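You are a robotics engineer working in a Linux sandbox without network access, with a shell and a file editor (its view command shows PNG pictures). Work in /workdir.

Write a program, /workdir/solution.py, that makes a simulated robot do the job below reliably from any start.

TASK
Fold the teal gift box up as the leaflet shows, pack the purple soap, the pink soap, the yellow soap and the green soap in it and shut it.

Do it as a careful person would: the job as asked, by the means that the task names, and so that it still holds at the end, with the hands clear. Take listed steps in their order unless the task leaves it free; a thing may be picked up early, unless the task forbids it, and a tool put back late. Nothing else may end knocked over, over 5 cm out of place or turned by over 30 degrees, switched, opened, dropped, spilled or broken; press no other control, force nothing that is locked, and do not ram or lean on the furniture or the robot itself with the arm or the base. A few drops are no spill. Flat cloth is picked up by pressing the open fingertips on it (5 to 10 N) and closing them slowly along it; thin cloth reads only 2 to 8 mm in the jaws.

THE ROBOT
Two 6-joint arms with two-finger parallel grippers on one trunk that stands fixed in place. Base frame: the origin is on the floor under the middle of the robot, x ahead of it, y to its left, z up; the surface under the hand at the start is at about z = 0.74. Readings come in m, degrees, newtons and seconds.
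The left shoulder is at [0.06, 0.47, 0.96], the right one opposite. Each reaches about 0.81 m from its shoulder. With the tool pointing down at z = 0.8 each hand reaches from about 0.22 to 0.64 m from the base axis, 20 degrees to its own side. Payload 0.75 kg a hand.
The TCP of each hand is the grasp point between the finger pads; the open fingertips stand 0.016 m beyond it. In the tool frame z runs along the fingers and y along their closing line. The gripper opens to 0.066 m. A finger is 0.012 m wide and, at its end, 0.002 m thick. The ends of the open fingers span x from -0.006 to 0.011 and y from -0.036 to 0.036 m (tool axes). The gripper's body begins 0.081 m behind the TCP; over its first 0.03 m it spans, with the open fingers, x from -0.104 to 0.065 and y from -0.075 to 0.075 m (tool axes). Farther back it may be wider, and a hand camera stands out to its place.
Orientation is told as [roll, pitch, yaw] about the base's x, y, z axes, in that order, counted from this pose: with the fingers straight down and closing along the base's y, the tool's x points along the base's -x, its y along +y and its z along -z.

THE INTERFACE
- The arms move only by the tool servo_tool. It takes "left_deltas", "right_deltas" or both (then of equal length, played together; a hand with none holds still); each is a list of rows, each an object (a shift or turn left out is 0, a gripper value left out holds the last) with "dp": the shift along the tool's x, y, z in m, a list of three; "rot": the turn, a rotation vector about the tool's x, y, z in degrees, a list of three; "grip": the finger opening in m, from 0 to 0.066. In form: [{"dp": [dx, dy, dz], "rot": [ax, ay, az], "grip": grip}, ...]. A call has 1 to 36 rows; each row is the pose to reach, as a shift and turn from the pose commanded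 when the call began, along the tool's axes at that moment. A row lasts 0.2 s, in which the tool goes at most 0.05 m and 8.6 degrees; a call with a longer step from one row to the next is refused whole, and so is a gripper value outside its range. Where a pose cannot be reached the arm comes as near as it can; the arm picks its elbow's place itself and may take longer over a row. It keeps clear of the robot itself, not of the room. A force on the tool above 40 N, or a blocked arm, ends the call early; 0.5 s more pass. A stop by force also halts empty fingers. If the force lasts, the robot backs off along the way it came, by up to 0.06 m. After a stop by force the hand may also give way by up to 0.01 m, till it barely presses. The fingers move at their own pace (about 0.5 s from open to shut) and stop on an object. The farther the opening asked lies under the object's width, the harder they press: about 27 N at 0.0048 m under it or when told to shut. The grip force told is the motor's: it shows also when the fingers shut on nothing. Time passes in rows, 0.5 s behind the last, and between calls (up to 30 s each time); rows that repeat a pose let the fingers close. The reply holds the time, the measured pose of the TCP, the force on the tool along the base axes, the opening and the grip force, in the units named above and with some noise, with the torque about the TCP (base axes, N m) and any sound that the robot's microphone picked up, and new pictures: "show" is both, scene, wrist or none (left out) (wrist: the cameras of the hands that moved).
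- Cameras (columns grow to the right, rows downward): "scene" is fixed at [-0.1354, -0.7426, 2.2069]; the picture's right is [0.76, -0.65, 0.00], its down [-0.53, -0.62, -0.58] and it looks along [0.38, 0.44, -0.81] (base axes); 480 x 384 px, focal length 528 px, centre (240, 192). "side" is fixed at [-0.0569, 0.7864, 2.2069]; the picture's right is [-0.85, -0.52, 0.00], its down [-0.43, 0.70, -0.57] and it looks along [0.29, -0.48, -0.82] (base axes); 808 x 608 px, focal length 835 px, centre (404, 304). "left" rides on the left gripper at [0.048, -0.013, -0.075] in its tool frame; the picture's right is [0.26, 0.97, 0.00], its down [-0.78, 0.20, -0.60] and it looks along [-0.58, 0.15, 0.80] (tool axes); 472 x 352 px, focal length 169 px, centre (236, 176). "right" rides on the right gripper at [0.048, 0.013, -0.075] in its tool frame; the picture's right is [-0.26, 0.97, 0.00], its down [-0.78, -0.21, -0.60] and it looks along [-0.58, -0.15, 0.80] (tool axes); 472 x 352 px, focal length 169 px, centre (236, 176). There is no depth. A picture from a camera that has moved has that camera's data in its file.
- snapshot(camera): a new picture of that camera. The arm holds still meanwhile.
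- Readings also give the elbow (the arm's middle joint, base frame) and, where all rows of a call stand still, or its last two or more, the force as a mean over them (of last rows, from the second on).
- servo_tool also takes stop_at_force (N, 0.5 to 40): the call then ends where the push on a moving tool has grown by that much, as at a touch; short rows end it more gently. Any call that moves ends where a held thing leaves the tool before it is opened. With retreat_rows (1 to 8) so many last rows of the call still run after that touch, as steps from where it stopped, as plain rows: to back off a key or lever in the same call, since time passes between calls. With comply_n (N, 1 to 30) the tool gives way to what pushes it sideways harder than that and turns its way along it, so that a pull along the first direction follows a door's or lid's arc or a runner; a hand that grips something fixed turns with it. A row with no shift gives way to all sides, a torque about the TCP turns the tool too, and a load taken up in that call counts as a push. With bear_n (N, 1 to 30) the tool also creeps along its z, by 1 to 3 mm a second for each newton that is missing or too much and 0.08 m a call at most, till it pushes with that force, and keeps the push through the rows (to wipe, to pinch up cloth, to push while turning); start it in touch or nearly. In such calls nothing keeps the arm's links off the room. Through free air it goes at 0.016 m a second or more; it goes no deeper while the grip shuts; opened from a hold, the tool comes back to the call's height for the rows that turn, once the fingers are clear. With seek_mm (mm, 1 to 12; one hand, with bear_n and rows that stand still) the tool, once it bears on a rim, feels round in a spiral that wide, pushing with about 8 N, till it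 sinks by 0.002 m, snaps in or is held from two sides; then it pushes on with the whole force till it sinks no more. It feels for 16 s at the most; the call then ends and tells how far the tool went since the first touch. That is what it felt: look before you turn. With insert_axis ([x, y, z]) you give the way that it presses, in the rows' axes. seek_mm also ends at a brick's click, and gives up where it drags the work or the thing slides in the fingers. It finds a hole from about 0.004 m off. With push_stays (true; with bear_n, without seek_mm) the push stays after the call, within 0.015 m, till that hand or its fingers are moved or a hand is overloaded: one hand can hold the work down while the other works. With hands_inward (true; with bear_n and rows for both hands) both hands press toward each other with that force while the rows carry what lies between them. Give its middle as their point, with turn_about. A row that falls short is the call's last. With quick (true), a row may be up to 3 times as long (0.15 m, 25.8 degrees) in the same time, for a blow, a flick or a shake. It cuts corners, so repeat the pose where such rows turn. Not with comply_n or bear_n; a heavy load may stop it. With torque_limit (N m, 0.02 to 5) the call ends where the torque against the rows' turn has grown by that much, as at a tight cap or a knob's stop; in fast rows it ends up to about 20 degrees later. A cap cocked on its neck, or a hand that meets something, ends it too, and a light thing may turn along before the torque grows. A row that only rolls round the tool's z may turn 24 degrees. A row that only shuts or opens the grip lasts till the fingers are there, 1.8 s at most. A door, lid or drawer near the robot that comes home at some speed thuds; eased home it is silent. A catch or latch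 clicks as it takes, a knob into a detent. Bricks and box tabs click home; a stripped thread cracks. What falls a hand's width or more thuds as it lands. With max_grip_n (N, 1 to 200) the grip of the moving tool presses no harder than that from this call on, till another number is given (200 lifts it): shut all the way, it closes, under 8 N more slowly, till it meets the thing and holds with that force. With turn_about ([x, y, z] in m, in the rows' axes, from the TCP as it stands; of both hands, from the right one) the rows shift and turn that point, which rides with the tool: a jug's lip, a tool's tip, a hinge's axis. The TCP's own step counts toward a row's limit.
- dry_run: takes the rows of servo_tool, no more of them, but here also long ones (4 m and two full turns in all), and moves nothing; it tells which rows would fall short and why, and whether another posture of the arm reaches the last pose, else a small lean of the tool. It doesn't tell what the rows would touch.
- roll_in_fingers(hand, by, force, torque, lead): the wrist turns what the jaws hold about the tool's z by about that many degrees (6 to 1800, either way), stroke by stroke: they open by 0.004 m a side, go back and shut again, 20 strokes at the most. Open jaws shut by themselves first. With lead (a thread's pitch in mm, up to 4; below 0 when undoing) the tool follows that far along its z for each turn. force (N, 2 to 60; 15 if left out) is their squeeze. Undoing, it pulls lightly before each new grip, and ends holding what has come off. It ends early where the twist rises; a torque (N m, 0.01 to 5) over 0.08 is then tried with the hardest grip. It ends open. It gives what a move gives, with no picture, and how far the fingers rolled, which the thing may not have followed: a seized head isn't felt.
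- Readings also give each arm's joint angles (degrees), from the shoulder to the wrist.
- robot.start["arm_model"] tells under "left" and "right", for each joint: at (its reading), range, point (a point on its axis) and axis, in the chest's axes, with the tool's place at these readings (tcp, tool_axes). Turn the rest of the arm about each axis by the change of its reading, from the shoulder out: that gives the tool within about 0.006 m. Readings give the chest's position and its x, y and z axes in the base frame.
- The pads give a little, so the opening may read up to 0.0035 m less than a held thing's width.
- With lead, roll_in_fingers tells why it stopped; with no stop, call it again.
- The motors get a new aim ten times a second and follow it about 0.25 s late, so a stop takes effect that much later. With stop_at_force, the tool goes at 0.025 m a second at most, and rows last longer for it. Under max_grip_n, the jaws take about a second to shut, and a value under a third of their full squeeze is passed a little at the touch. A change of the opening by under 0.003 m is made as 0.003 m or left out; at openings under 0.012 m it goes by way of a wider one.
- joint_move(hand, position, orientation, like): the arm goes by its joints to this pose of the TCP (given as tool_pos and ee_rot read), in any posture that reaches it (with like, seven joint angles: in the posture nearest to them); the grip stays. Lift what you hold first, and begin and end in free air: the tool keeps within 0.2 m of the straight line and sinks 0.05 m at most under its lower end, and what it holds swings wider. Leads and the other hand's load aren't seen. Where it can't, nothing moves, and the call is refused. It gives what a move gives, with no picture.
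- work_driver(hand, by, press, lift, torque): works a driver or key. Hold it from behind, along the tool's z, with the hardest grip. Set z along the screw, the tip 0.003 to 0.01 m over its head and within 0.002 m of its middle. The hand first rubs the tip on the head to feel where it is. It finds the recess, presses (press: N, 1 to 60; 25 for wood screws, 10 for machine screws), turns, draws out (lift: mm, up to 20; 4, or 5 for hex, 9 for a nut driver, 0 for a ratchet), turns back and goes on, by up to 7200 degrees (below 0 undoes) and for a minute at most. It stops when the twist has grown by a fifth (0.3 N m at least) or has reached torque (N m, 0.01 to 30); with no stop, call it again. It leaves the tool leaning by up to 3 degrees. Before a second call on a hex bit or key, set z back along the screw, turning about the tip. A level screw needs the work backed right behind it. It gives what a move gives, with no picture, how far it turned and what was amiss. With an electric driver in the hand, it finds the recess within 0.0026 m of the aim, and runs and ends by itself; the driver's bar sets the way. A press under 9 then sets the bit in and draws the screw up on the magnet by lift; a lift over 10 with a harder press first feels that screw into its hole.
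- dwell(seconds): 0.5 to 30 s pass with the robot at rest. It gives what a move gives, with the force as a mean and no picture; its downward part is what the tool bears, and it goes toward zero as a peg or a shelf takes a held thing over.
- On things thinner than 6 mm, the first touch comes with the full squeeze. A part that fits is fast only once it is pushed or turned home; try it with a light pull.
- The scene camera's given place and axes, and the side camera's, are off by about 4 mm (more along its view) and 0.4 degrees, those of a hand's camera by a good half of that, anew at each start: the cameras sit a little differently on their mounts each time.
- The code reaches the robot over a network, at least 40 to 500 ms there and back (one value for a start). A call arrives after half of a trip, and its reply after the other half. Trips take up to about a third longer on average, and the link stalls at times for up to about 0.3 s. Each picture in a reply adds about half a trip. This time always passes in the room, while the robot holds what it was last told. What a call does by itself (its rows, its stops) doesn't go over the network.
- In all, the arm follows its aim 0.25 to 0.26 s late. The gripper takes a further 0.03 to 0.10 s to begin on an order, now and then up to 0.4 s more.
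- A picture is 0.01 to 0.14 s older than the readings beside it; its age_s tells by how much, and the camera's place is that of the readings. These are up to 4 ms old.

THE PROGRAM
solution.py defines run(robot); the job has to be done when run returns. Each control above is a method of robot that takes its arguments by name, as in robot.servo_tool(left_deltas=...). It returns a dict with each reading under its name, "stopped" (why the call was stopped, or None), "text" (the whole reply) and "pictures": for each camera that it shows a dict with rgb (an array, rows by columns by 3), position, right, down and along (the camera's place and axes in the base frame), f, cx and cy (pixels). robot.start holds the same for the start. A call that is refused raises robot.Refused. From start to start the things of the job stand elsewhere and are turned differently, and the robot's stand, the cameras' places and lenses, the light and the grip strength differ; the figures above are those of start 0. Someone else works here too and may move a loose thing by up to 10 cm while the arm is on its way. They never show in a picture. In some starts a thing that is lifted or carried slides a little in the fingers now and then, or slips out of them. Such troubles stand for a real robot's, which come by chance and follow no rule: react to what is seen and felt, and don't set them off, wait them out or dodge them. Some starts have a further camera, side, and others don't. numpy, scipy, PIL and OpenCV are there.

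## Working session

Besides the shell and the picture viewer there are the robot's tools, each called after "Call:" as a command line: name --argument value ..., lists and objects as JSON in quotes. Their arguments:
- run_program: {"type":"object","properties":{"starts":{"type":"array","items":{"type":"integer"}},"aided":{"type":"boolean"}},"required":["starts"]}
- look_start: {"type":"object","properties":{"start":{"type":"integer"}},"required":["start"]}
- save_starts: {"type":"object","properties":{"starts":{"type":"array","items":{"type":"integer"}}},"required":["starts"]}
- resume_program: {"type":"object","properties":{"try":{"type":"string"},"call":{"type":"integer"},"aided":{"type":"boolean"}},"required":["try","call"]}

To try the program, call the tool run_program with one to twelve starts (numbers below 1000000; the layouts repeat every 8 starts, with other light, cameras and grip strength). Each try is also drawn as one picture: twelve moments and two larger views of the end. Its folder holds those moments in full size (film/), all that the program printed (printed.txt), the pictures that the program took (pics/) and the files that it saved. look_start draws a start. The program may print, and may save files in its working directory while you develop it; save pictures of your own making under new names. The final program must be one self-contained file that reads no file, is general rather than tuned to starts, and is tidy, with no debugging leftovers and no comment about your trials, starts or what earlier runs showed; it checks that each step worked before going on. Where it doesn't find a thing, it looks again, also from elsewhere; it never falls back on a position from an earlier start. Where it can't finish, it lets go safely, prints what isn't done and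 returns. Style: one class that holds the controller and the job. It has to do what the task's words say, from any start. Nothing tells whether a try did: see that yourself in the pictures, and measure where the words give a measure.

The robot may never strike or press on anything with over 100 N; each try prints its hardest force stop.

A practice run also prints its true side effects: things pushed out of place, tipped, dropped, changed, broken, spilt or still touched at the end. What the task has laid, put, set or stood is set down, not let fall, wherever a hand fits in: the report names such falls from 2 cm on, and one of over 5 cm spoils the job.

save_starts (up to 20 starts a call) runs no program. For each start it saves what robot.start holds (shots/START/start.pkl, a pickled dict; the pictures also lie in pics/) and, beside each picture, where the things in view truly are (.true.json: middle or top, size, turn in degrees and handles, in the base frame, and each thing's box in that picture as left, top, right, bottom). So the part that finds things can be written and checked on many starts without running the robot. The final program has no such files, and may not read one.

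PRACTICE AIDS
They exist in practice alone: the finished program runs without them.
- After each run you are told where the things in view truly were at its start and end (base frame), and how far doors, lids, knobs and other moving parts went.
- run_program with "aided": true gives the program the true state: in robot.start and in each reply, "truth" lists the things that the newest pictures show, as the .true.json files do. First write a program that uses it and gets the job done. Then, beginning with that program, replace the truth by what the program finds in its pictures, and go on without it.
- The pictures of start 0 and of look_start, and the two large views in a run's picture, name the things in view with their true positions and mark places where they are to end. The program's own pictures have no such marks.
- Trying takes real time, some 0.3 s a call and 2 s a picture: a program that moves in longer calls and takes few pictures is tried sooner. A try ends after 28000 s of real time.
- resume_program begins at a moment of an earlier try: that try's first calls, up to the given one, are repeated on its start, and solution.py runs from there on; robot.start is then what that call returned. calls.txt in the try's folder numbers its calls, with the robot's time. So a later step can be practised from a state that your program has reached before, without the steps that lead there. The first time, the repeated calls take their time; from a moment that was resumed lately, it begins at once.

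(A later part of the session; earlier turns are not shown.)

```bash
cd /workdir; cat dev/p2_cal.py
```

```text
    # ---- cameras ----

    @staticmethod
    def nominal_mount(hand):
        sign = SIGN[hand]
        return (np.array([0.0474, -sign * 0.0127, -0.0746]),
                np.array([[sign * 0.2565, 0.9665, 0.0], [-0.7755, sign * 0.2058, -0.5968],
                          [-0.5768, sign * 0.1531, 0.8024]]))

    def shot(self, camera, reply=None):
        """A picture with what is needed to place its camera."""
        picture = (reply or self.call("snapshot", camera=camera))["pictures"][camera]
        shot = {"camera": camera, "rgb": picture["rgb"], "f": picture["f"],
                "centre": np.array([picture["cx"], picture["cy"]], float),
                "position": np.array(picture["position"]),
                "axes": np.array([picture["right"], picture["down"], picture["along"]])}
        if camera in HANDS:
            shot["joints"] = self.read_joints(camera)
            shot["width"] = self.reading[camera + "_gripper_width"]
        return shot

    def tool_view(self, shot, mount):
        position, axes = self.nominal_mount(shot["camera"])
        return dict(shot, position=position + mount[:3] / 1000, axes=axes @ from_vector(np.radians(mount[3:])).T)

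    def view(self, shot, offset=None, error=None):
        """The shot with its camera where it truly was; error is a further shift (mm) and turn (degrees)."""
        hand = shot["camera"]
        position, axes = shot["position"], shot["axes"]
        if hand in HANDS:
            local = self.tool_view(shot, self.mount[hand])
            at, tool = self.links(hand, shot["joints"] + (self.offset[hand] if offset is None else offset))[:2]
            position, axes = at + tool @ local["position"], local["axes"] @ tool.T
        if error is not None:
            position, axes = position + error[:3] / 1000, axes @ from_vector(np.radians(error[3:])).T
        return dict(shot, position=position, axes=axes)

    def calibrate_mount(self, hand, shots):
        """Find how the hand camera sits on its mount from the outline of the open fingers."""
        points, along, inside = [], [], []
        for sign in (1, -1):
            for (start, end), count in zip(FINGER_EDGES, (24, 4, 20, 6)):
                flip, jaw = np.array([1, sign, 1]), shots[0]["width"] / 2 * Y
                points += [(start + part * (end - start) + jaw) * flip for part in np.linspace(0, 1, count)]
                along += [(end - start) * flip * 0.01] * count
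                inside += [(np.array([0, 0.006, min(-0.01, start[2] - 0.005)]) + jaw) * flip] * count
        points, along, inside = np.array(points), np.array(along), np.array(inside)

        def outline(mount):
            view = self.tool_view(shots[0], mount)
            pixels = project(view, points)
            normals = (project(view, points + along) - pixels) @ [[0, 1], [-1, 0]]
            normals *= np.sign(((pixels - project(view, inside)) * normals).sum(1))[:, None]
            return pixels, normals / np.linalg.norm(normals, axis=1)[:, None]

        mount = np.zeros(6)
        for reach in (16, 10, 5, 3, 2):
            pixels, normals = outline(mount)
            offsets = np.arange(-reach - 3, reach + 3.01, 0.25)
            found = []
            for shot in shots:
                light = profiles(shot["rgb"] @ np.float32([0.3, 0.59, 0.11]), pixels, normals, offsets)
                rise = np.nan_to_num(light[:, 16:-8] - light[:, 8:-16]) * (light[:, :-24] < 90)
                height, place = peaks(rise, offsets[12:-12])
                found.append((pixels + place[:, None] * normals, height > 20))

            def residuals(trial):
                at, across = outline(trial)
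                gaps = [((target - at) * across).sum(1)[good] for target, good in found]
                return np.r_[soften(np.concatenate(gaps) / 0.5, max(reach / 3, 1)), trial / [2, 2, 2, 0.25, 0.25, 0.25]]

            mount = least_squares(residuals, mount).x
        self.mount[hand] = mount

    # ---- the flat blank ----

    @staticmethod
    def colours(rgb):
        """How teal and how much like bare wood each pixel is."""
        red, green, blue = np.moveaxis(rgb.astype(np.float32), 2, 0)
        total = red + green + blue + 30
        teal = (np.minimum(green, blue) - red - 1.5 * np.maximum(green - blue - 0.04 * total, 0)) / total
        return teal, np.minimum((red - blue) / total, (red - 70) / 300)

    @staticmethod
    def blank_distance():
        """Signed distance to the flat blank's outline on a 1 mm grid about the box frame's origin."""
        mask = cv2.morphologyEx((BLANK > 0).astype(np.uint8), cv2.MORPH_CLOSE, np.ones((5, 5), np.uint8))
        return (cv2.distanceTransform(1 - mask, cv2.DIST_L2, 5) - cv2.distanceTransform(mask, cv2.DIST_L2, 5)) / 1000

    def find_blank(self, shots):
        """The blank's rough place: where it covers the most teal and the least wood in the fixed cameras."""
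        cell, height = 0.004, self.box[2]
        grid = np.stack(np.meshgrid(np.arange(0, 0.9, cell), np.arange(-0.6, 0.6, cell), [height], indexing="ij"), -1)
        score = 0
        for shot in shots:
            teal, wood = self.colours(shot["rgb"])
            pixels = project(shot, grid[:, :, 0]).astype(np.float32) - 0.5
            vote = (teal > 0.06).astype(np.float32) - (wood > 0.08)
            score = score + cv2.remap(vote, pixels[..., 0], pixels[..., 1], cv2.INTER_LINEAR)
        distance = self.blank_distance()
        local = np.stack(np.meshgrid(*[np.arange(-75, 76) * cell] * 2, indexing="ij"), -1)
        best = (-np.inf, None)
        for yaw in range(-90, 91, 2):
            index = np.round(local @ turn(Z, yaw)[:2, :2] * 1000 + 500).astype(int)
            gap = distance[index[..., 0], index[..., 1]]
            pattern = ((gap < 0) - 1.0 * ((gap >= 0) & (gap < 0.015))).astype(np.float32)
            match = cv2.filter2D(score, -1, pattern, borderType=cv2.BORDER_CONSTANT) / (gap < 0).sum()
            if match.max() > best[0]:
                best = (match.max(), np.r_[grid[np.unravel_index(match.argmax(), match.shape)][0], yaw])
        return best[1] if best[0] > 0.35 else None

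    def rough_offsets(self, hand, shots):
        """Joint offsets that lay the border between teal and wood roughly on the blank's outline."""
        distance = self.blank_distance()
        axes, origin = self.box_frame()
        borders = []
        for shot in shots:
            teal, wood = self.colours(shot["rgb"])
            near_wood = cv2.dilate((wood > 0.08).astype(np.uint8), np.ones((5, 5), np.uint8)) > 0
            pixels = np.argwhere((teal > 0.06) & near_wood)[::8, ::-1] + 0.5
            spots = on_level(self.view(shot), pixels, origin[2] + CARD)
            borders.append(pixels[np.linalg.norm(spots - origin, axis=1) < 0.33])

        def residuals(offset, scale):
            gaps = []
            for shot, pixels in zip(shots, borders):
                local = (on_level(self.view(shot, offset), pixels, origin[2] + CARD) - origin) @ axes
                gaps.append(map_coordinates(distance, local[:, :2].T * 1000 + 500, order=1, mode="nearest"))
            return np.r_[soften(np.concatenate(gaps) / 0.01, scale), offset / [1, 1, 1, 3, 3, 3]]

        for scale in (3, 1, 0.4):
            self.offset[hand] = least_squares(residuals, self.offset[hand], args=(scale,), diff_step=None).x

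    # ---- following the box as it is folded ----

    def votes(self, shots):
        """For each shot its view, and a thinned-out set of its teal (+1) and wood (-1) pixels."""
        samples = []
        for shot in shots:
            teal, wood = self.colours(cv2.resize(shot["rgb"], None, fx=0.2, fy=0.2, interpolation=cv2.INTER_AREA))
            vote = (teal > 0.06).astype(float) - (wood > 0.08)
            samples.append((self.view(shot), np.argwhere(vote)[:, ::-1] * 5 + 2.5, vote[vote != 0]))
        return samples

    @staticmethod
    def votes_covered(samples, box, folds):
        panels = placed_panels(box, folds)
        return np.concatenate([vote[covered(view, pixels, panels)] for view, pixels, vote in samples])

    def agreement(self, samples):
        """Near 1 where the model lies on teal, less where it lies on wood."""
        votes = self.votes_covered(samples, self.box, self.folds)
        return votes.sum() / (len(votes) + 20)

    def search_box(self, samples, boxes, guesses):
        """From the best of these places and each guess at some creases, move the
        model till it covers the most teal and the least wood."""
        unsure = list(guesses[0])

        def score(values):
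            return self.votes_covered(samples, values[:4], {**self.folds, **dict(zip(unsure, values[4:]))}).sum()

        def climb(values):
            best = score(values)
            for size in (8, 4, 2, 1, 2, 1):
                moved = True
                while moved:
                    moved = False
                    for step in np.vstack([steps, -steps]) * size:
                        trial = values + step
                        value = score(trial) if np.all(trial[4:] > -5) else best
                        if value > best + 2 * size:
                            best, values, moved = value, trial, True
            return values

        steps = np.delete(np.diag([0.002, 0.002, 0, 1.0] + [3.0] * len(unsure)), 2, 0)
        starts = [max((np.r_[box, [guess[name] for name in unsure]] for box in boxes), key=score) for guess in guesses]
        ends = [climb(start) for start in starts]
        values = ends[np.argmax([score(end) - 5 * rank for rank, end in enumerate(ends)])]
        self.box = values[:4]
        self.folds.update(zip(unsure, values[4:]))

    def rim_edges(self, view, panels, reach):
        """The rim points that are seen against the table: panel, point, pixel where it is, edge normal."""
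        index, local, outward = RIMS
        rotations, shifts = panels[0][index], panels[1][index]
        above = np.einsum("ni,ni->n", rotations[..., 2], view["position"] - shifts) > CARD / 2
        local = local + CARD * above[:, None] * Z

        def seen(points):
            return project(view, np.einsum("nij,nj->ni", rotations, points) + shifts)
        pixels = seen(local)
        normals = (seen(local + np.cross(outward, Z) * 0.001) - pixels) @ [[0, 1], [-1, 0]]
        normals *= np.sign(((seen(local + outward * 0.001) - pixels) * normals).sum(1))[:, None]
        normals /= np.linalg.norm(normals, axis=1)[:, None] + 1e-12
        strip = np.maximum(((seen(local * [1, 1, 0] + CARD * ~above[:, None] * Z) - pixels) * normals).sum(1), 0)
        beyond = pixels + (strip[:, None] + 3) * normals
        free = ~covered(view, beyond, panels) & ~covered(view, beyond + reach * normals, panels)
        free &= covered(view, pixels - 2.5 * normals, panels)
        offsets = np.arange(-reach - 4, reach + 4.01, 0.5)
        teal = np.nan_to_num(profiles(self.colours(view["rgb"])[0], pixels, normals, offsets))
        red = np.nan_to_num(profiles(view["rgb"][..., 0].astype(np.float32), beyond, normals, offsets))
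        fall = (teal[:, 6:-10] - teal[:, 10:-6]) * (teal[:, 2:-14] > 0.05) * (red[:, 10:-6] > 80)
        height, place = peaks(fall, offsets[8:-8])
        good = free & (height > 0.05)
        return index[good], local[good], (pixels + place[:, None] * normals)[good], normals[good]

    def fit_box(self, shots, unsure, spread, reaches):
        """Fit the box, its creases and the arms' joint offsets to its outline in hand pictures,
        and keep the angles of the unsure creases."""
        loose = {name: 10.0 if name in unsure else 4.0 for name, angle in self.folds.items() if angle or name in unsure}
        count = 16 + len(loose)
        spread = np.r_[spread["offset"], spread["offset"], spread["box"], list(loose.values()),
                       np.tile(spread["camera"], len(shots))]
        start = np.r_[self.calibrated["left"], self.calibrated["right"], self.box,
                      [self.folds[name] for name in loose], np.zeros(6 * len(shots))]
        used = [np.r_[6 * HANDS.index(shot["camera"]) + np.arange(6), 12:count, count + 6 * number + np.arange(6)]
                for number, shot in enumerate(shots)]

        def scene(own, shot):
            folds = {**self.folds, **dict(zip(loose, own[10:]))}
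            return self.view(shot, own[:6], own[-6:]), placed_panels(own[6:10], folds)

        def gaps(own, shot, edges):
            (view, (rotations, shifts)), (index, local, pixels, normals) = scene(own, shot), edges
            points = np.einsum("nij,nj->ni", rotations[index], local) + shifts[index]
            return ((project(view, points) - pixels) * normals).sum(1)

        values = np.r_[self.offset["left"], self.offset["right"], start[12:]]
        for reach in reaches:
            found = [self.rim_edges(*scene(values[part], shot), reach) for part, shot in zip(used, shots)]
            for _ in range(3):
                normal, slope, support = np.diag(spread ** -2.0), (values - start) / spread ** 2, 0
                for part, shot, edges in zip(used, shots, found):
                    gap = gaps(values[part], shot, edges)
                    jacobian = np.stack([(gaps(values[part] + nudge, shot, edges) - gap) / nudge.max()
                                         for nudge in np.diag(spread[part]) * 1e-3], 1)
                    weight = 1 / (1 + (gap / (reach / 4)) ** 2)
                    normal[np.ix_(part, part)] += jacobian.T @ (jacobian * weight[:, None])
                    slope[part] += jacobian.T @ (gap * weight)
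                    support += (np.abs(gap) < 1.5).sum()
                values = values - np.linalg.solve(normal, slope)
        for shot, part in zip(shots, used):
            self.offset[shot["camera"]] = values[part[:6]]
        self.box = values[12:16]
        self.folds.update((name, angle) for name, angle in zip(loose, values[16:]) if name in unsure)
        sd = np.sqrt(np.diag(np.linalg.inv(normal)))[12:count]
        return support, np.r_[sd[:4], [sd[4 + list(loose).index(name)] for name in unsure]], dict(zip(loose, values[16:]))

    def look(self, *guesses, helpers=()):
        """Find the box from where the hands are. Each guess holds angles that the same few creases may have."""
        guesses = guesses or ({},)
        shots = [self.shot(hand) for hand in HANDS]
        samples, last = self.votes(shots + [self.shot(camera) for camera in helpers]), self.box
        self.search_box(samples, [last], guesses)
        if self.agreement(samples) < 0.8:
            shifts = np.arange(-0.12, 0.121, 0.03)
            self.search_box(samples, [last + [x, y, 0, yaw] for x in shifts for y in shifts for yaw in (-40, -20, 0, 20, 40)], guesses)
        if self.agreement(samples) < 0.6:
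            self.box = last
            raise Trouble("the box is not seen")
        self.report_fit = self.agreement(samples), self.fit_box(shots, list(guesses[0]), LOOK_SPREAD, (8, 4, 2))
        for hand in HANDS:
            self.rebase(hand)
        return shots

    def inspect(self, *guesses):
        """Find the box from above; failing that, from the sides and with the help of the fixed cameras."""
        for pose, helpers in ((self.over_box, ()), (self.over_side, self.fixed_cameras()), (self.over_box, self.fixed_cameras())):
            if self.attempt(self.rise_to, pose):
                with suppress(Trouble):
                    return self.look(*guesses, helpers=helpers)
        raise Trouble("the box is not seen")

    def approach(self, goals, height=None):
        """Hover over the goals that a function gives, find the box from there, and go down to them."""
        for _ in range(3):
            self.travel({hand: self.raised(goal, height) for hand, goal in goals().items()}, height, hold=2)
            last = self.box
            self.look()
            if np.all(np.abs(self.box - last) < [0.02, 0.02, 1, 8]):
                self.travel(goals(), height)
                return
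            self.rise_to(self.over_box)
        raise Trouble("the box does not stay where it is")

    # ---- the table and the soaps ----

    def find_edge(self, shots):
        """The x at which the wood begins, beside the box."""
        xs, found = np.arange(0.19, 0.32, 0.001), []
        for shot in shots:
            ys = SIGN[shot["camera"]] * np.arange(0.2, 0.36, 0.005)
            pixels = project(self.view(shot), np.stack(np.meshgrid(xs, ys, self.box[2]), -1)[:, :, 0]).astype(np.float32) - 0.5
            wood = cv2.remap(self.colours(shot["rgb"])[1], pixels[..., 0], pixels[..., 1], cv2.INTER_LINEAR)
            height, place = peaks(np.median(wood[:, 6:] - wood[:, :-6], 0)[None], xs[3:-3])
            found += list(place[height > 0.03])
        if not found:
            raise Trouble("the table's edge is not seen")
        return np.mean(found)

    def soap_votes(self, rgb, name):
        """+1 where a picture has that soap's colour, -1 where it has another; the wood sets the white balance."""
        wood = rgb[self.colours(rgb)[1] > 0.08]
        gain = [1.0, 0.835, 0.62] / np.median(wood, 0) * np.median(wood[:, 0]) if len(wood) > 500 else 1.0
        hue, saturation, value = np.moveaxis(cv2.cvtColor((rgb * gain / 255).astype(np.float32), cv2.COLOR_RGB2HSV), 2, 0)
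        low, high = SOAP_HUES[name]
        coloured = (saturation > 0.2) & (value > 0.2)
        own = coloured & ((hue - low) % 360 < high - low) & ((saturation > 0.45) | (value > 0.8) | (name != "yellow"))
        return 2.0 * own - coloured

    def fit_soap(self, view, name, level):
        """The place at which a soap's outline covers most of its colour, and the share of it that does."""
        vote = self.soap_votes(view["rgb"], name)
        spots = on_level(view, np.argwhere(vote > 0)[:, ::-1] + 0.5, level + 0.014)[:, :2]
        counts, xs, ys = np.histogram2d(*spots.T, [np.arange(0.2, 0.8, 0.01), np.arange(-0.6, 0.6, 0.01)])
        counts = cv2.GaussianBlur(counts, (0, 0), 2.5)
        row, column = np.unravel_index(counts.argmax(), counts.shape)
        corners = SOAP * [[x, y, z] for x in (-0.5, 0.5) for y in (-0.5, 0.5) for z in (0, 1)]

        def inside(place):
            mask = np.zeros(vote.shape, np.uint8)
            outline = project(view, corners @ turn(Z, place[3]).T + place[:3]) - 0.5
            cv2.fillConvexPoly(mask, cv2.convexHull(np.round(np.clip(outline, -2000, 2000) * 16).astype(np.int32)), 1, shift=4)
            return vote[mask > 0]

        def score(place):
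            return inside(place).sum()

        shifts = np.arange(-0.015, 0.03, 0.01)
        place = max((np.array([xs[row] + x, ys[column] + y, level, yaw])
                     for x in shifts for y in shifts for yaw in range(-90, 90, 15)), key=score)
        steps = np.diag([0.001, 0.001, 0, 1.5])[[0, 1, 3]]
        for size in (8, 4, 4, 2, 2, 1, 1, 0.5):
            for step in steps * size:
                trials = place + np.arange(-2, 3)[:, None] * step
                scores = np.array([score(trial) for trial in trials])
                place = trials[scores == scores.max()].mean(0)
        place[3] = (place[3] + 90) % 180 - 90
        return place, (inside(place) > 0).sum() / (len(inside(place)) + 30)

    def find_soap(self, name, shots, lift=0.0):
        """Note where the soap is seen in these shots, that high over the table; tells whether it is seen at all."""
        fits = [self.fit_soap(self.view(shot), name, self.box[2] + lift) for shot in shots]
        best, share = max(fits, key=lambda fit: fit[1])
        self.report_soap = share
        if share > 0.25:
            alike = [place[:2] for place, share in fits if lift and share > 0.2 and np.linalg.norm((place - best)[:2]) < 0.035]
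            self.soaps[name] = np.r_[np.mean(alike or [best[:2]], 0), self.box[2], best[3]]
        return share > 0.25

    def find_soaps(self, names):
        """Look for these soaps over both sides of the table, then over the box, then with the fixed cameras."""
        for pose, cameras in ((self.over_side, HANDS), (self.over_box, HANDS), (self.over_box, self.fixed_cameras()),
                              (self.over_side, self.fixed_cameras())):
            self.rise_to(pose)
            shots = [self.shot(camera) for camera in cameras]
            names = [name for name in names if not self.find_soap(name, shots)]
            if not names:
                return
        raise Trouble("the %s soap is not seen" % names[0])

    def fixed_cameras(self):
        return [camera for camera in self.robot.start["pictures"] if camera not in HANDS]

    def survey(self):
        """Find the flat blank and the table's edge, and calibrate arms and hand cameras on the blank."""
        for pose, cameras in ((self.over_side, self.fixed_cameras()), (self.over_box, self.fixed_cameras() + list(HANDS))):
            self.both(lambda hand: [pose(hand)], hold=2, free=True)
            box = self.find_blank([self.view(self.shot(camera)) for camera in cameras])
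            if box is not None:
                break
        else:
            raise Trouble("the flat box is not seen")
        self.box, beside, shots = box, [self.shot(hand) for hand in HANDS], []
        self.report("rough", self.box)
        frame = np.array([max(box[0], 0.39), 0.5 * box[1], box[2], 0])
        poses = [partial(self.pose, tip=tip, yaw=yaw, lean=lean, toward=toward, frame=frame) for tip, yaw, lean, toward in (
            ((0, 0.15, 0.11), -90, 0, 90), ((-0.1, 0.13, 0.07), -45, 0, 90), ((0.07, 0.15, 0.07), -135, 15, 135),
            ((-0.08, 0.12, 0.07), 0, 30, 90), ((0, 0.16, 0.06), -90, 35, 90))]
        for pose in poses + [self.over_box]:
            reply = self.both(lambda hand: [pose(hand)], hold=2, show="wrist", free=True)
            shots += [self.shot(hand, reply) for hand in HANDS]
        for hand in HANDS:
            own = [shot for shot in shots if shot["camera"] == hand]
            self.calibrate_mount(hand, own)
            self.rough_offsets(hand, own)
        self.report("fit", self.fit_box(shots, (), SURVEY_SPREAD, (10, 6, 3, 2))[0], self.box)
        for hand in HANDS:
            self.rebase(hand)
        self.report("agree", min(self.agreement([sample]) for sample in self.votes(shots)))
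        if min(self.agreement([sample]) for sample in self.votes(shots)) < 0.8:
            raise Trouble("the pictures of the flat box do not agree")
        self.calibrated = dict(self.offset)
        self.edge = self.find_edge(beside)
        self.report("edge", self.edge)

    def report(self, *items):
        pass
```

```bash
cd /workdir; sed -n 1,260p dev/p4_fold.py
```

```text
    # ---- folding the tray ----

    def hold_down(self, hand, spot, force=10.0, yaw=-90, lean=25, height=None, frame=None):
        """Pin the card to the table with the fingertips."""
        def at(z, push=0):
            return self.pose(hand, (*spot, z), yaw, lean, grip=0.05, push=(0, 0, -push), frame=frame)
        self.travel({hand: at(0.02)}, height)
        self.follow({hand: [at(0.004), at(0.004, force)]})

    def shift_box(self, x, short=0.006, over=0.006):
        """Take the box between the outer fingers of both hands and slide it, square to the robot,
        to that distance from the table's edge, unless it is there within these margins."""
        def at(hand, z, squeeze=0.0, down=0.0, touch=True, frame=None):
            side = np.radians(self.folds[hand + " side"])
            y = 0.1129 + (max(0.04 * np.cos(side) - 0.01 * np.sin(side), 0) if touch else 0.04 * np.cos(side) + 0.008)
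            if self.folds[hand + " side"] > 10:
                z, down = z + 0.005, 0.0
            return self.pose(hand, (along, y, z), 0, 10, 90, 0.05, 1, (0, -squeeze, -down), frame)
        along = 0.03 if self.folds["left side"] < 45 else 0.0
        target = np.array([self.edge + x, 0, self.box[2], 0])
        aim = target.copy()
        for attempt in range(5):
            error = self.box - target
            if -short < error[0] < over and abs(error[1]) < 0.025 and abs(error[3]) < 3:
                return
            aim -= np.clip(error, -0.008, 0.008) * [attempt > 0, 0, 0, 0]
            self.approach(lambda: {hand: at(hand, 0.02, touch=False) for hand in HANDS})
            self.both(lambda hand: [at(hand, 0.001, touch=False), at(hand, 0, 0, 1.5, False), at(hand, 0, 0, 1), at(hand, 0, 3, 1)],
                      step=0.008)
            self.both(lambda hand: [at(hand, 0, 3, 1, frame=frame) for frame in np.linspace(self.box, aim, 4)], step=0.015, hold=2)
            self.box = aim.copy()
            self.both(lambda hand: [at(hand, 0), at(hand, 0.005, touch=False), at(hand, 0.05, touch=False)])
            self.inspect()
        raise Trouble("the box does not slide to its place")

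    def scoop(self, hand, x, y, z, toward=90, push=(0, 0, 0), frame=None):
        """The goal that puts the lower finger of the open, leaning hand there, pad up."""
        return self.pose(hand, (x, y, z), toward - 90, 45, toward, OPEN, 1, push, frame)

    def edge_scoop(self, hand, x, y, z, eased=0.0):
        """A scoop that fits between the table's edge and the robot's body; fully eased it is a plain one."""
        return self.pose(hand, (x, y, z), -15 + 12 * eased, 35 + 10 * eased, 60 + 27 * eased, OPEN, 1)

    def flap_arc(self, hand, x, crease, radius, angles, force=0.0, frame=None):
        """Goals that lead the lower fingertip round a crease along x, behind the flap."""
        goals = []
        for angle in angles:
            sin, cos = np.sin(np.radians(angle)), np.cos(np.radians(angle))
            push = force * np.array([0, -sin, cos])
            goals.append(self.scoop(hand, x, crease + radius * cos + 0.003 * sin,
                                    max(0.004, CARD / 2 + radius * sin - 0.003 * cos), 90, push, frame))
        return goals

    def start_side(self, hand):
        """Bend a side up a little by its front ear, which hangs over the table's edge."""
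        def at(y, z):
            return self.edge_scoop(hand, x, y, z)
        self.shift_box(0.043, 0.005, 0.006)
        x = self.edge - 0.028 - self.box[0]
        self.approach(lambda: {hand: at(0.167, 0.01)})
        self.hold_down(OTHER[hand], (-0.005, 0.0))
        self.follow({hand: [at(0.165, -0.008), at(0.143, -0.008), at(0.137, 0.008), at(0.131, 0.022)]}, step=0.005)
        self.wait(2)
        self.report("side started")
        self.follow({hand: [at(0.14, 0.005), at(0.17, 0.005)]}, step=0.01)

    def fold_side(self, hand):
        """Get under a started side and bend it far over, from where it springs back nearly upright."""
        def arc(angles, force=0.0):
            return self.flap_arc(hand, 0, 0.1114, 0.03, angles, force)
        self.shift_box(0.05, 0.012, 0.1)
        self.approach(lambda: {hand: self.scoop(hand, 0, 0.167, 0.015)})
        self.hold_down(OTHER[hand], (0, 0))
        self.follow({hand: [self.scoop(hand, 0, 0.163, 0.004)] + arc(range(10, 101, 10), 2.5)}, step=0.01)
        self.steer({hand: arc((112, 122, 128, 130), 2.5)}, 2, step=0.01)
        self.wait(10)
        self.report("side over")
        self.follow({hand: arc(range(120, 49, -10)) + [self.scoop(hand, 0, 0.155, 0.03)]}, step=0.01)

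    def fold_ears(self, ears):
        """Take one hand's front ear and the other's back ear by their faces and swing them in."""
        def at(hand, angle, side=85, grip=None):
            end = -1 if "front" in ears[hand] else 1
            name = ears[hand].replace(hand, "left")
            rotation, shift = panel_poses({"left side": side, name: angle})[name]
            tip = rotation @ [end * 0.0937, 0.1284, CARD / 2] + shift
            lean = np.interp(angle, [50, 90, 130, 145], [0, 18, 18, 12])
            return self.pose(hand, tip, (end - 1) * 90 - end * angle, lean, 90 + end * (90 - angle), grip)
        self.shift_box(0.086, 0.012, 0.03)
        start = {hand: max(self.folds[ears[hand]], 0) for hand in HANDS}
        self.approach(lambda: {hand: at(hand, start[hand], 72, 0.042) for hand in HANDS})
        self.both(lambda hand: [at(hand, start[hand], 80, 0.02)])
        self.grasp(HANDS, 200, 0.0008, 0.005)
        self.both(lambda hand: [at(hand, angle) for angle in np.linspace(start[hand] + 10, 145, 14)], step=0.01)
        self.wait(8)
        self.report("ear over")
        self.check_grip(HANDS, 0.0008, 0.005)
        self.both(lambda hand: [at(hand, angle, 80) for angle in range(135, 84, -10)], step=0.01)
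        self.release(HANDS, 0.016)

    def raise_front(self, hand):
        """Lift the front wall, which hangs over the table's edge, from its side."""
        def at(angle, y):
            sin, cos = np.sin(np.radians(angle)), np.cos(np.radians(angle))
            return self.edge_scoop(hand, -0.0592 - radius * cos - 0.009 * sin, y, 0.058 * sin - 0.009 * cos, angle / 90)
        self.shift_box(0.086)
        radius = self.box[0] - 0.0592 - (self.edge - 0.031)
        self.approach(lambda: {hand: self.edge_scoop(hand, -0.0592 - radius, 0.13, 0.01)})
        self.hold_down(OTHER[hand], (0.025, 0.0), 15, yaw=90, lean=30)
        self.follow({hand: [at(0, 0.128), at(0, 0.1), at(10, 0.094)]}, step=0.005, hold=0)
        self.follow({hand: [at(angle, 0.094) for angle in range(20, 91, 10)]}, step=0.01)
        self.wait(5)
        self.report("front up")
        self.follow({hand: [at(angle, 0.094) for angle in range(80, 29, -10)]
                     + [at(30, 0.135), self.edge_scoop(hand, -0.09, 0.16, 0.03)]}, step=0.01)

    def roll_front(self, hand):
        """Roll the inner wall over with the far finger. The other hand holds its side: upright, the side
        stops the front wall; leaning out, it props the ridge with its ear, so that the inner crease bends."""
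        def side(y, z, out, grip, push=0):
            return self.pose(other, (0.025, y, z), 0, np.hypot(out, 10), np.degrees(np.arctan2(out, 10)), grip, push=(0, 0, -push))

        def at(x, z, grip, back, ahead=0.0, down=0.0):
            return self.pose(hand, (x, 0.053, z), -90, np.hypot(back, 18), np.degrees(np.arctan2(18, -back)), grip, 1,
                             (ahead, 0, -down))
        other = OTHER[hand]
        curled = self.folds["top"] + self.folds["inner"] > 45
        entry = BEHIND_CURL if curled else BEHIND_WALL
        self.shift_box(0.143, 0.015, 0.02)
        self.approach(lambda: {other: side(0.116, 0.008, 0, 0.042)}, 0.08)
        self.follow({other: [side(0.112, 0.007, 1.5, 0.012)]})
        self.grasp([other], 200, 0.0008, 0.005)
        self.follow({other: [side(0.112, 0.005, 1.5, 0, 12)]})
        self.folds[other + " side"] = 88
        self.travel({hand: at(*entry[0])}, 0.09)
        self.follow({hand: [at(*goal) for goal in entry[1:]]}, step=0.004, swing=3)
        for tight in (0.004 * curled, 0.004):
            for out, x, z, grip, *rest in ROLL:
                self.follow({hand: [at(x - tight, z, grip - 2 * tight, *rest)], other: [side(0.112, 0.005, out, 0, 12)]},
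                            step=0.003, swing=3)
                self.report("roll")
            with suppress(Trouble):
                self.grasp([hand], 200, 0.006, 0.012)
                break
        self.check_grip([hand], 0.006, 0.012)
        self.folds.update(front=90, top=58, inner=121)
        self.report("squeezed")

    def press_top(self, hand):
        """Bear on the ridge of the rolled wall with the shut fingers, a little under the arm's force limit."""
        def at(z, down=0.0):
            return self.pose(hand, (-0.0515, 0.07, z), 0, 27, 48, 0, push=(0, 0, -down))
        self.approach(lambda: {hand: at(0.058)}, 0.06)
        down = 10.0
        for _ in range(4):
            self.follow({hand: [at(0.042, down)]}, step=0.003, hold=3)
            self.report("press", down, self.reading[hand + "_contact_force"], self.tip(hand))
            missing = 33 - np.linalg.norm(self.reading[hand + "_contact_force"])
            if missing < 3:
                break
            down += min(0.7 * missing, 8)
        self.wait(8)
        self.report("pressed")

    def lock_front(self, hand):
        """Roll the front wall over the ears and press its tabs home."""
        other = OTHER[hand]
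        self.roll_front(hand)
        self.follow({other: [self.raised(self.goal[other], -1)]})
        self.release([other], 0.03)
        self.grasp([hand], 10, 0.006, 0.012)
        self.press_top(other)
        self.release([hand], 0.02)
        self.report("released")
        self.folds.update(top=85, inner=95)
        self.press_top(hand)

    # ---- folding the lid ----

    def pinch(self, hand, grip=None, frame=None):
        """The goal that has the front wall between the fingers."""
        return self.pose(hand, (-0.056, 0.045, 0.014), -90, 18, grip=grip, frame=frame)

    def take_tray(self, hand, x, y, yaw):
        """Grip the front wall and slide the box to that place."""
        self.approach(lambda: {hand: self.pinch(hand, 0.04)})
        self.grasp([hand], 200, 0.006, 0.014)
        start, self.box = self.box, np.array([x, y, self.box[2], yaw])
        self.follow({hand: [self.pinch(hand, frame=frame) for frame in np.linspace(start, self.box, 7)]}, step=0.012)
        self.check_grip([hand], 0.006, 0.014)

    def move_tray(self, x, y, yaw):
        """Slide the tray to that place, unless it stands there."""
        for _ in range(4):
            if np.all(np.abs(self.box - [x, y, 0, yaw]) < [0.02, 0.02, 1, 6]):
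                return
            self.take_tray("left", x, y, yaw)
            self.release(["left"], 0.035)
            self.inspect()
        raise Trouble("the box does not slide to its place")

    def get_under(self, hand, outside, inside):
        """Tip the tray with the other hand, which holds it, and slide a finger under the lid.
        Two functions give the finger's goals."""
        other = OTHER[hand]
        self.approach(lambda: {hand: outside()}, 0.07)
        axes, origin = self.box_frame()
        position, rotation = self.goal[other][:2]
        pivot, tip = origin - 0.0607 * axes[:, 0], turn(axes[:, 1], -10)
        self.follow({other: [(pivot + tip @ (position - pivot), tip @ rotation, None, np.zeros(3))]}, swing=3)
        self.report("tipped")
        self.follow({hand: [inside()]}, step=0.012)
        self.follow({other: [(position, rotation, None, -3 * Z)]}, swing=3)
        self.release([other], 0.035)

    def sideways(self):
        """The frame, square to the robot, of the box that stands with its lid to the right."""
        return self.box + [0, 0, 0, 90]

    def fold_flap(self, hand, name, angle):
        """Bend a flap of the lid over to that angle, from which it springs back."""
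        def frame():
            return self.sideways() if name == "tuck" else self.box

        def arc(angles, force=0.0):
            return self.flap_arc(hand, along, crease, 0.024, angles, force, frame())
        other = OTHER[hand]
        if name == "tuck":
            self.take_tray(other, self.edge + 0.135, 0.085, -90)
            along, crease, spot = -0.04, 0.2087, (0.04, -0.145)
        else:
            self.take_tray(other, self.edge + 0.1, SIGN[other] * 0.05, 0)
            along, crease, spot = 0.162, 0.107, (0.14, 0.0)
        self.get_under(hand, lambda: self.scoop(hand, along, crease + 0.05, 0.006, frame=frame()),
                       lambda: self.scoop(hand, along, crease + 0.018, 0.005, frame=frame()))
        self.hold_down(other, spot, 15, height=0.09, frame=frame())
        self.report("held")
        self.follow({hand: arc(np.linspace(30, angle - 30, 9), 2.5)}, step=0.01)
        self.steer({hand: arc(angle - np.array([25, 12, 4, 0]), 2.5)}, 3, step=0.01)
        self.wait(10)
        self.report("flap over")
        self.follow({hand: arc(angle * np.linspace(1, 0.5, 7)) + [self.scoop(hand, along, crease + 0.025, 0.05, frame=frame())]},
                    step=0.01)

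    def raise_back(self):
        """Lift the lid by its end till the back wall stands against the ears."""
        def at(y, z):
            return self.scoop("right", -0.035, y, z, frame=self.sideways())

        def arc(angles):
            return self.flap_arc("right", -0.035, 0.0592, 0.128, angles, 0.8, self.sideways())
        self.take_tray("left", self.edge + 0.135, 0.085, -90)
        self.get_under("right", lambda: at(0.242, 0.006), lambda: at(0.187, 0.006))
        self.hold_down("left", (0.04, 0.012), 12, yaw=90, frame=self.sideways())
        self.follow({"right": arc(range(10, 101, 10))}, step=0.012)
        self.wait(10)
        self.report("back up")
        self.folds["back"] = 45
        self.follow({"right": arc(range(90, 39, -10)) + [at(0.21, 0.1)]}, step=0.012)
```

```bash
cd /workdir; sed -n 260,480p dev/p4_fold.py; cat dev/dbg.py dev/full.py dev/mk.sh dev/from.sh dev/final.py
```

```text
        self.follow({"right": arc(range(90, 39, -10)) + [at(0.21, 0.1)]}, step=0.012)

    def shut_lid(self):
        """The right hand brings the lid down; the left one bends the tuck in and, from the front wall, guides it."""
        def on_lid(back, lid, reach, lean, away=0.0):
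            rotation, shift = panel_poses({"back": back, "lid": max(lid, rest["lid"])})["lid"]
            x, _, z = rotation @ [0.1003 + reach, 0, -0.003] + shift
            force = rotation[:, 2] * 0.1 / reach * (away == 0)
            return self.pose("right", (0, x + away, z), 0, lean, 90, OPEN, -1, (0, force[0], force[2]), self.sideways())

        def on_back(lean, ahead, down):
            return self.pose("right", (0, 0.0625, 0.03), 0, lean, 90, OPEN, 1, (0, -ahead, -down), self.sideways())

        def on_front(y, z, lean=25, grip=0.036, ahead=0.0):
            return self.pose("left", (0, y, z), 0, lean, 90, grip, 0, (0, -ahead, 0), self.sideways())
        self.move_tray(self.edge + 0.115, 0.03, -90)
        rest = dict(self.folds)
        self.approach(lambda: {"left": on_front(0.074, 0.02, 35, 0), "right": on_lid(rest["back"] - 5, 0, 0.095, 50, 0.04)})
        self.follow({"left": [on_front(0.064, 0.02, 35, 0)]})
        self.follow({"right": [on_lid(rest["back"], 0, 0.095, 50), on_lid(65, 8, 0.095, 50), on_lid(88, 10, 0.09, 50)]}, step=0.008)
        goals = [on_lid(90, 25, 0.075, 48), on_lid(90, 40, 0.062, 45), on_lid(90, 53, 0.056, 42)]
        self.steer({"right": goals, "left": [on_front(0.064, 0.02, 35, 0)] * len(goals)}, 3, step=0.008)
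        self.follow({"left": [on_front(0.085, 0.025, 35, 0), on_front(0.096, 0.058)], "right": [on_back(40, 0, 2)]}, step=0.01)
        self.report("ready")
        self.look({"back": 90, "lid": 55})
        self.steer({"left": [on_front(0.076, 0.055), on_front(0.065, 0.048, ahead=1.2), on_front(0.058, 0.043, ahead=1.2),
                             on_front(0.057, 0.033, ahead=1)],
                    "right": [on_back(40, ahead, 2) for ahead in (0, 1, 1.5, 1.5)]}, 2, step=0.008)
        self.grasp(["left"], 10, 0.007, 0.022)
        self.report("guide", self.width("left"), self.tip("left", -1))
        self.steer({"left": [on_front(0.056, 0.033, lean, 0, 1) for lean in (27, 33, 38, 38)],
                    "right": [on_back(lean, 1.5, down) for lean, down in ((33, 3), (27, 3.5), (22, 4), (20, 5))]}, 2, step=0.008)
        self.release(["left"], self.width("left") + 0.005)
        self.follow({"left": [on_front(0.066, 0.055, 38, None), on_front(0.12, 0.07, 38, None)], "right": [on_back(20, 0, 5)]},
                    step=0.008)
        self.report("left out")
        self.follow({"right": [on_back(16, 0, 5), on_back(12, 0, 7)]}, step=0.008)
        self.wait(3)
        self.report("pressed")

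    # ---- the soaps ----

    def take_soap(self, name):
        """Look at a soap from close by and grip it. Gives the hand, and a function that
        makes its goal with the soap that high over some frame."""
        def at(frame, height, grip=None, back=0.0):
            return self.pose(hand, (-back, 0, 0.007 + height), 0, lean, 180, grip, frame=frame)
        hand = "left" if self.soaps[name][1] > 0 else "right"
        for _ in range(3):
            soap = self.soaps[name]
            for lean in (15, 25, 35):
                if all(self.reaches(hand, at(soap + [0.01, 0, 0, 0], height)) for height in (0, 0.07)):
                    break
            self.travel({hand: at(soap, 0.06, OPEN, (lean - 15) / 1000)}, 0.07, hold=2)
            if not self.find_soap(name, [self.shot(hand)]):
                raise Trouble("the %s soap is not where it was" % name)
            if np.linalg.norm((self.soaps[name] - soap)[:2]) < 0.025:
                break
        soap = self.soaps[name]
        in_box = np.all(np.abs(self.in_box_frame(soap)) < [0.06, 0.11])
        self.follow({hand: [at(soap, 0.03, 0.048 if in_box else 0.06), at(soap, CARD * in_box)]}, step=0.01, hold=2)
        self.grasp([hand], 15, 0.012, 0.045)
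        self.carrier = hand
        return hand, at

    def in_box_frame(self, place):
        axes, origin = self.box_frame()
        return (axes.T @ (place[:3] - origin))[:2]

    def set_down(self, hand, goal):
        self.check_grip([hand], 0.012, 0.045)
        self.follow({hand: [goal]}, step=0.006, hold=2)
        self.carrier = None
        self.release([hand], self.width(hand) + 0.007)
        self.let_go(hand, 0.07)

    def in_the_way(self, name):
        x, y, _, yaw = self.soaps[name]
        return abs(y) - np.abs(turn(Z, yaw)[1]) @ SOAP / 2 < CLEAR

    def park_soap(self, name):
        """Set a soap down at the nearest free place beside the room that the folding needs."""
        hand, at = self.take_soap(name)
        soap, others = self.soaps[name], [place for other, place in self.soaps.items() if other != name]
        places = [np.array([x, SIGN[hand] * y, soap[2], 0]) for x in self.edge + np.arange(0.07, 0.33, 0.02)
                  for y in CLEAR + np.arange(0.04, 0.2, 0.02)]
        free = [place for place in places if all(np.linalg.norm((place - other)[:2]) > 0.085 for other in others)]
        place = min(free, key=lambda place: np.linalg.norm((place - soap)[:2]))
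        self.follow({hand: [at(soap, 0.025), at(place, 0.025)]}, step=0.015)
        self.set_down(hand, at(place, -0.001))

    def clear_table(self):
        """Find the soaps and move those that lie in the way."""
        for _ in range(8):
            self.find_soaps(list(SOAP_HUES))
            names = [name for name in SOAP_HUES if self.in_the_way(name)]
            if not names:
                return
            self.attempt(self.park_soap, names[0])
        raise Trouble("the soaps cannot be moved out of the way")

    def pack_soap(self, name, slot):
        """Carry a soap low to the tray's side, lift it over the wall and lay it in its slot."""
        def by_box(y):
            axes, origin = self.box_frame()
            return np.r_[origin + axes @ [0.004, y, CARD], self.box[3]]
        hand, at = self.take_soap(name)
        soap = self.soaps[name]
        if abs(self.in_box_frame(soap)[1]) < 0.11:
            self.follow({hand: [at(soap, 0.051)]}, step=0.015)
        else:
            self.follow({hand: [at(soap, 0.025), at(by_box(SIGN[hand] * 0.21), 0.023)]}, step=0.015, hold=2)
            self.check_grip([hand], 0.012, 0.045)
            self.look()
            self.follow({hand: [at(by_box(SIGN[hand] * 0.16), height) for height in (0.023, 0.048)]}, step=0.015)
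        self.follow({hand: [at(by_box(slot), 0.048)]}, step=0.015)
        self.set_down(hand, at(by_box(slot), -0.001))
        self.report("packed")

    def pack(self):
        """Lay the soaps in a row, from the tray's sides inward."""
        self.move_tray(self.edge + 0.105, 0, 0)
        self.find_soaps(list(SOAP_HUES))
        self.rise_to(self.over_box)
        for name in sorted(SOAP_HUES, key=lambda name: self.soaps[name][0]):
            free = [slot for slot in SLOTS if slot not in self.packed.values()]
            slot = free[0 if self.soaps[name][1] > 0 else -1]
            for _ in range(4):
                self.attempt(self.pack_soap, name, slot)
                if not self.find_soap(name, self.inspect(), CARD):
                    self.find_soaps([name])
                    self.rise_to(self.over_box)
                self.report("in box", name, self.in_box_frame(self.soaps[name]) - [0.004, slot])
                if np.all(np.abs(self.in_box_frame(self.soaps[name]) - [0.004, slot]) < [0.018, 0.013]):
                    self.packed[name] = slot
                    break
            else:
                raise Trouble("the %s soap is not in the box" % name)

    # ---- the job ----

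    def attempt(self, step, *arguments):
        """Try a step, and back off if it goes wrong; tells whether it ran through."""
        try:
            step(*arguments)
            return True
        except Trouble as trouble:
            print("%s: %s" % (step.__name__.replace("_", " "), trouble))
            self.back_off()
            return False

    def fold(self, creases, step, *arguments):
        """Repeat a step till it is seen to have worked. For each crease that it moves,
        creases holds the angle to expect and the least that will do."""
        wanted = {name: angle for name, (angle, _) in creases.items()}
        for _ in range(4):
            before = {name: self.folds[name] for name in wanted}
            halfway = {name: (before[name] + wanted[name]) / 2 for name in wanted}
            done = self.attempt(step, *arguments)
            self.inspect(*((wanted, before, halfway) if done else (before, halfway, wanted)))
            short = [name for name, (_, least) in creases.items() if self.folds[name] < least]
            if not short:
                return
        raise Trouble("the %s does not stay folded" % short[0])

    def prepare(self):
        if not any(self.attempt(self.survey) for _ in range(3)):
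            raise Trouble("the flat box is not found")
        self.clear_table()
        self.inspect()

    def fold_sides(self):
        for hand in HANDS:
            self.fold({hand + " side": (20, 12), hand + " front ear": (6, ANY)}, self.start_side, hand)
        for hand in HANDS:
            self.fold({hand + " side": (76, 64)}, self.fold_side, hand)

    def fold_all_ears(self):
        for ears in (("left front ear", "right back ear"), ("left back ear", "right front ear")):
            self.fold(dict.fromkeys(ears, (85, 60)), self.fold_ears, dict(zip(HANDS, ears)))

    def fold_front(self):
        self.fold({"front": (40, 26)}, self.raise_front, "left")

    def lock(self):
        creases = {"front": (90, 78), **dict.fromkeys(("top", "inner", "left side", "right side"), (90, ANY))}
        self.fold(creases, self.lock_front, "left")
        self.folds.update(dict.fromkeys(creases, 90))

    def fold_flaps(self):
        for hand in HANDS:
            self.fold({hand + " wing": (95, 83)}, self.fold_flap, hand, hand + " wing", 165)
        self.fold({"tuck": (72, 57)}, self.fold_flap, "right", "tuck", 130)

    def fold_back(self):
        self.fold({"back": (45, 30)}, self.raise_back)

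    def shut(self):
        self.fold({"back": (87, 75), "lid": (93, 81), "tuck": (86, 70)}, self.shut_lid)

    def stages(self):
        return (("find the box and the soaps", self.prepare), ("fold the sides up", self.fold_sides),
                ("fold the ears in", self.fold_all_ears), ("fold the front wall up", self.fold_front),
                ("roll the inner wall over", self.lock), ("fold the lid's flaps", self.fold_flaps),
                ("fold the back wall up", self.fold_back), ("pack the soaps", self.pack), ("shut the lid", self.shut))

    def work(self):
        stages = self.stages()
        for number, (_, stage) in enumerate(stages):
            try:
                stage()
            except Trouble as trouble:
                print("Giving up: %s. Not done: %s." % (trouble, ", ".join(name for name, _ in stages[number:])))
                self.back_off()
                self.attempt(self.rise_to, self.over_box)
                return
        print("The box is folded, packed and shut.")

import pickle, base64, traceback, time
np.set_printoptions(precision=4,suppress=True,linewidth=220)
SHORT={'left side':'left side','right side':'right side','front wall':'front','wall top':'top','inner wall':'inner','back wall':'back','lid':'lid','lid flap':'tuck','left lid wing':'left wing','right lid wing':'right wing'}
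def ab(n): return ''.join(w[0] for w in n.split()) if ' ' in n else n
class Dev(BoxPacker):
    def boot(s,state=None):
        s.log=[]; s.looks=[]; s.shots=[]; s.n=0; s.truth={}
        if state:
            d=pickle.loads(base64.b64decode(state)); s.__dict__.update(d)
            s.reading=dict(s.reading,**{k:v for k,v in s.robot.start.items()})
            s.robot.start['pictures']=dict.fromkeys(d.get('cams',('scene',)))
            if 'calibrated' not in d: s.calibrated=dict(s.offset)
            if not hasattr(s,'adrift'): s.adrift=set()
            if not hasattr(s,'looks'): s.looks=[]
            if 'goal' not in d:
                s.goal={}; [s.rebase(h) for h in HANDS]
        s.note(s.robot.start)
    def note(s,r):
        for t in r.get('truth') or []:
            n=t['name'].replace('teal gift box ',''); s.truth[SHORT.get(n,n)]=dict(t,n=s.n)
    def call(s,control,**a):
        r=super().call(control,**a); s.n+=1; s.note(r)
        s.log.append(dict(n=s.n,r={k:v for k,v in r.items() if k!='pictures'},offset=dict(s.offset),aim=dict(s.aim),heading=dict(s.heading),box=s.box.copy(),folds=dict(s.folds)))
        for l in r['text'].split('\n'):
            if any(w in l for w in('reach','sound','clear','click','short','hear','stopped')): print('  >',s.n,l[:160])
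        return r
    def report(s,*a):
        if s.dry: return
        if len(a)==1 and s.truth: s.tr(a[0])
        else: print(s.n,*a)
    def play(s,tracks,**k):
        st={h:(s.aim[h]+s.offset[h],s.grip[h]) for h in HANDS}; worst={}
        for i in range(0,len(next(iter(tracks.values()))),1):
            for h,t in tracks.items(): st[h]=(t[i][0]+s.offset[h],t[i][1])
            if s.dry:
                for n,v in clearances(s,st,tracks if k.get('free') and i>2 else ()).items(): worst[n]=min(worst.get(n,1),v)
        bad={n:round(v*1000) for n,v in worst.items() if v<(.022 if 'j6' in n else .015 if 'table' in n else .012)}
        bad,s.lastbad={n:v for n,v in bad.items() if v<s.lastbad.get(n,99)-1},bad
        if bad: print('  !! call',s.n+1,traceback.extract_stack()[-3].name,traceback.extract_stack()[-4].name,bad)
        return super().play(tracks,**k)
    carrier=None; dry=False; shown={}; lastbad={}
    def soap(s,n):
        t=s.truth[n+' soap']; return np.r_[np.array(t['centre'][:2])+s.tdelta[:2],s.box[2],(t['yaw']+180)%180-90]
    def ck(s,name):
        if s.dry: return
        s.cams=list(s.robot.start['pictures']); d={k:v for k,v in s.__dict__.items() if k not in('robot','log','looks','shots')}; d['reading']={k:v for k,v in s.reading.items() if k!='pictures'}
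        pickle.dump(d,open(f'ck_{name}.pkl','wb')); print('== ck',name,'call',s.n,'t',s.reading['t'])
    def tr(s,tag=''):
        if s.dry: return
        b=s.truth.get('teal gift box'); 
        f=' '.join('%s=%.0f'%(''.join(w[0] for w in n.split()) if ' ' in n else n,t['now']) for n,t in sorted(s.truth.items()) if 'now' in t and t['n']==s.n and abs(t['now']-s.shown.get(n,0))>1.5)
        s.shown={**s.shown,**{n:t['now'] for n,t in s.truth.items() if 'now' in t and t['n']==s.n and abs(t['now']-s.shown.get(n,0))>1.5}}
        print(s.n,tag,'|',f,'|',(b['centre'],b['yaw']+90,b['tilt']) if b and b['n']==s.n else '','| err L',s.err('left'),'R',s.err('right'),'Ft %.1f %.1f'%(s.ft('left'),s.ft('right')))
    def shot(s,c,reply=None):
        r=super().shot(c,reply); s.shots.append(dict(r,n=s.n,truth=dict(s.truth),box=s.box.copy(),folds=dict(s.folds),offset=dict(s.offset))); return r
    def look(s,*g,**k):
        if s.dry:
            if g: s.folds.update(g[0])
            return [None]
        b=s.box.copy(); r=super().look(*g,**k)
        e=''
        if s.truth:
            if not hasattr(s,'tdelta'): s.tdelta=s.box-s.tbox(); print('tdelta',s.tdelta)
            e=(s.box-s.tbox()-s.tdelta)*[1000,1000,1000,1]; e[3]=(e[3]+180)%360-180; e='err %s'%e[[0,1,3]].round(1)
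        fr=[f.name for f in traceback.extract_stack()]; tag=fr[-2][:3]+':'+fr[-3]
        print(s.n,tag,'a%.2f n%d'%(s.report_fit[0],s.report_fit[1][0]),'mv',((s.box-b)*[1000,1000,1000,1])[[0,1,3]].round().astype(int),e,' '.join('%s=%.0f~%.0f(%s)'%(ab(n),s.folds[n],sd,s.truth.get(n,{}).get('now')) for n,sd in zip(g[0] if g else (),s.report_fit[1][1][4:])))
        return r
    def find_soap(s,n,shots,*a):
        if s.dry: return True
        r=super().find_soap(n,shots,*a); t=s.truth.get(n+' soap'); e=''
        if t and r and hasattr(s,'tdelta'):
            e=(s.soaps[n]-s.soap(n))*[1000,1000,0,1]; e[3]=(e[3]+90)%180-90; e='err %s'%e[[0,1,3]].round().astype(int)
        if a or len(shots)==1 or not r or s.report_soap<.45 or n not in s.told: print(s.n,n,'%.2f'%s.report_soap,s.soaps.get(n),e)
        s.told=s.told|{n}
        return r
    told=set()
    def survey(s):
        if s.dry: return
        super().survey()
        if s.truth: s.tdelta=s.box-s.tbox(); print('tdelta',s.tdelta,'true edge',s.edge-s.tdelta[0])
    def check_grip(s,*a):
        if not s.dry: super().check_grip(*a)
    def ft(s,h):
        q=s.read_joints(h); c=s.solve_joints(h,*s.command[h],q)[0]; at,tool,P,A=s.links(h,q)
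        m=np.cross(A[0],at+tool@TIP-P[0]); return (c-q)[0]*STIFFNESS[0]/np.linalg.norm(m)*np.sign(m[0])
    def tbox(s):
        A=[[0,0,0]];B=[s.truth['teal gift box']['centre']]
        T=panel_poses({n:t['now'] for n,t in s.truth.items() if 'now' in t})
        mid={'front ear':.1327,'back ear':.1327}
        for n,t in s.truth.items():
            if n in PANELS and t['n']==s.truth['teal gift box']['n'] and n in('left side','right side','front','back'):
                A.append([*PANELS[n][1],0]);B.append(t['pivot'])
        A=np.array(A)[:,:2];B=np.array(B)[:,:2];a=A-A.mean(0);b=B-B.mean(0)
        yaw=np.degrees(np.arctan2((a[:,0]*b[:,1]-a[:,1]*b[:,0]).sum(),(a*b).sum())) if len(A)>2 else s.truth['teal gift box']['yaw']+90
        return np.r_[B.mean(0)-turn(Z,yaw)[:2,:2]@A.mean(0),.74,yaw]
    def sync(s):
        if s.dry: return
        if not hasattr(s,'tdelta'): s.tdelta=s.box-s.tbox()
        s.box=s.tbox()+s.tdelta
    def err(s,h):
        return np.round(1000*(s.true_pose(h)[0]-s.goal[h][0])).astype(int)
def job(s,first=0,last=8):
    for i,(n,f) in list(enumerate(s.stages()))[first:last+1]:
        f(); s.ck(str(i+1)); s.done=i+1
import builtins,io
_out=[]
def print(*a):
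    t=' '.join(str(x) for x in a); _out.append(t)
    if 'clearances' in globals() or VERBOSE or any(w in t for w in('Trouble','Error','SUMMARY',': the ')) and not t.startswith('  >'): builtins.print(t[-300:] if 'Error' in t else t[:150])
VERBOSE=False
def run(robot):
    if STATE:
        s=Dev.__new__(Dev); s.robot=robot
    else: s=Dev(robot)
    s.boot(STATE); s.dry='clearances' in globals()
    if s.dry: robot.s=s
    try: main(s)
    except Trouble as t: print('Trouble',t)
    except Exception: print(traceback.format_exc()[-1500:])
    if not s.dry:
        print('SUMMARY done',getattr(s,'done',0),'calls',s.n,' '.join('%s=%.0f'%(ab(n),t['now']) for n,t in sorted(s.truth.items()) if 'now' in t)); open('out.txt','w').write('\n'.join(_out)+'\n')
    if not s.dry: pickle.dump(dict(shots=s.shots,calibrated=s.calibrated,tdelta=getattr(s,'tdelta',None),log=s.log,offset=s.offset,mount=s.mount,chain=s.chain,lag_data=s.lag_data),open('log.pkl','wb'))
def main(s):
    job(s)
#!/bin/bash
# usage: mk.sh experiment.py [checkpoint.pkl]
cd /workdir
cat dev/p[0-9]_*.py dev/dbg.py $1 > solution.py
if [ -n "$2" ]; then echo "STATE='$(base64 -w0 $2)'" >> solution.py; python3 -c "import pickle;print('resume at call',pickle.load(open('$2','rb'))['n'])"; else echo "STATE=None" >> solution.py; fi
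python3 -m py_compile solution.py
#!/bin/bash
# from.sh RUN K : build for resuming after stage K of that run
cd /workdir; printf "def main(s):\n    job(s,$2,${3:-8})\n" > dev/from.py; dev/mk.sh dev/from.py runs/$1*/ck_$2.pkl
# builds the final program (no reports) as /workdir/solution.py
import glob,re
t=''.join(open(f).read() for f in sorted(glob.glob('/workdir/dev/p[0-9]_*.py')))
t=t.replace('\n    def report(self, *items):\n        pass\n','')
t=re.sub(r'self\.report_fit = self\.agreement\(samples\), ','',t)
t=re.sub(r'(?m)^ *self\.report\w*[ (].*\n','',t)
t=re.sub(r'(?m)^.*# dev\n','',t)
t+='\n\ndef run(robot):\n    BoxPacker(robot).work()\n'
open('/workdir/solution.py','w').write(t); compile(t,'solution.py','exec'); print(len(t.split('\n')),'lines', 'report' in t)
```

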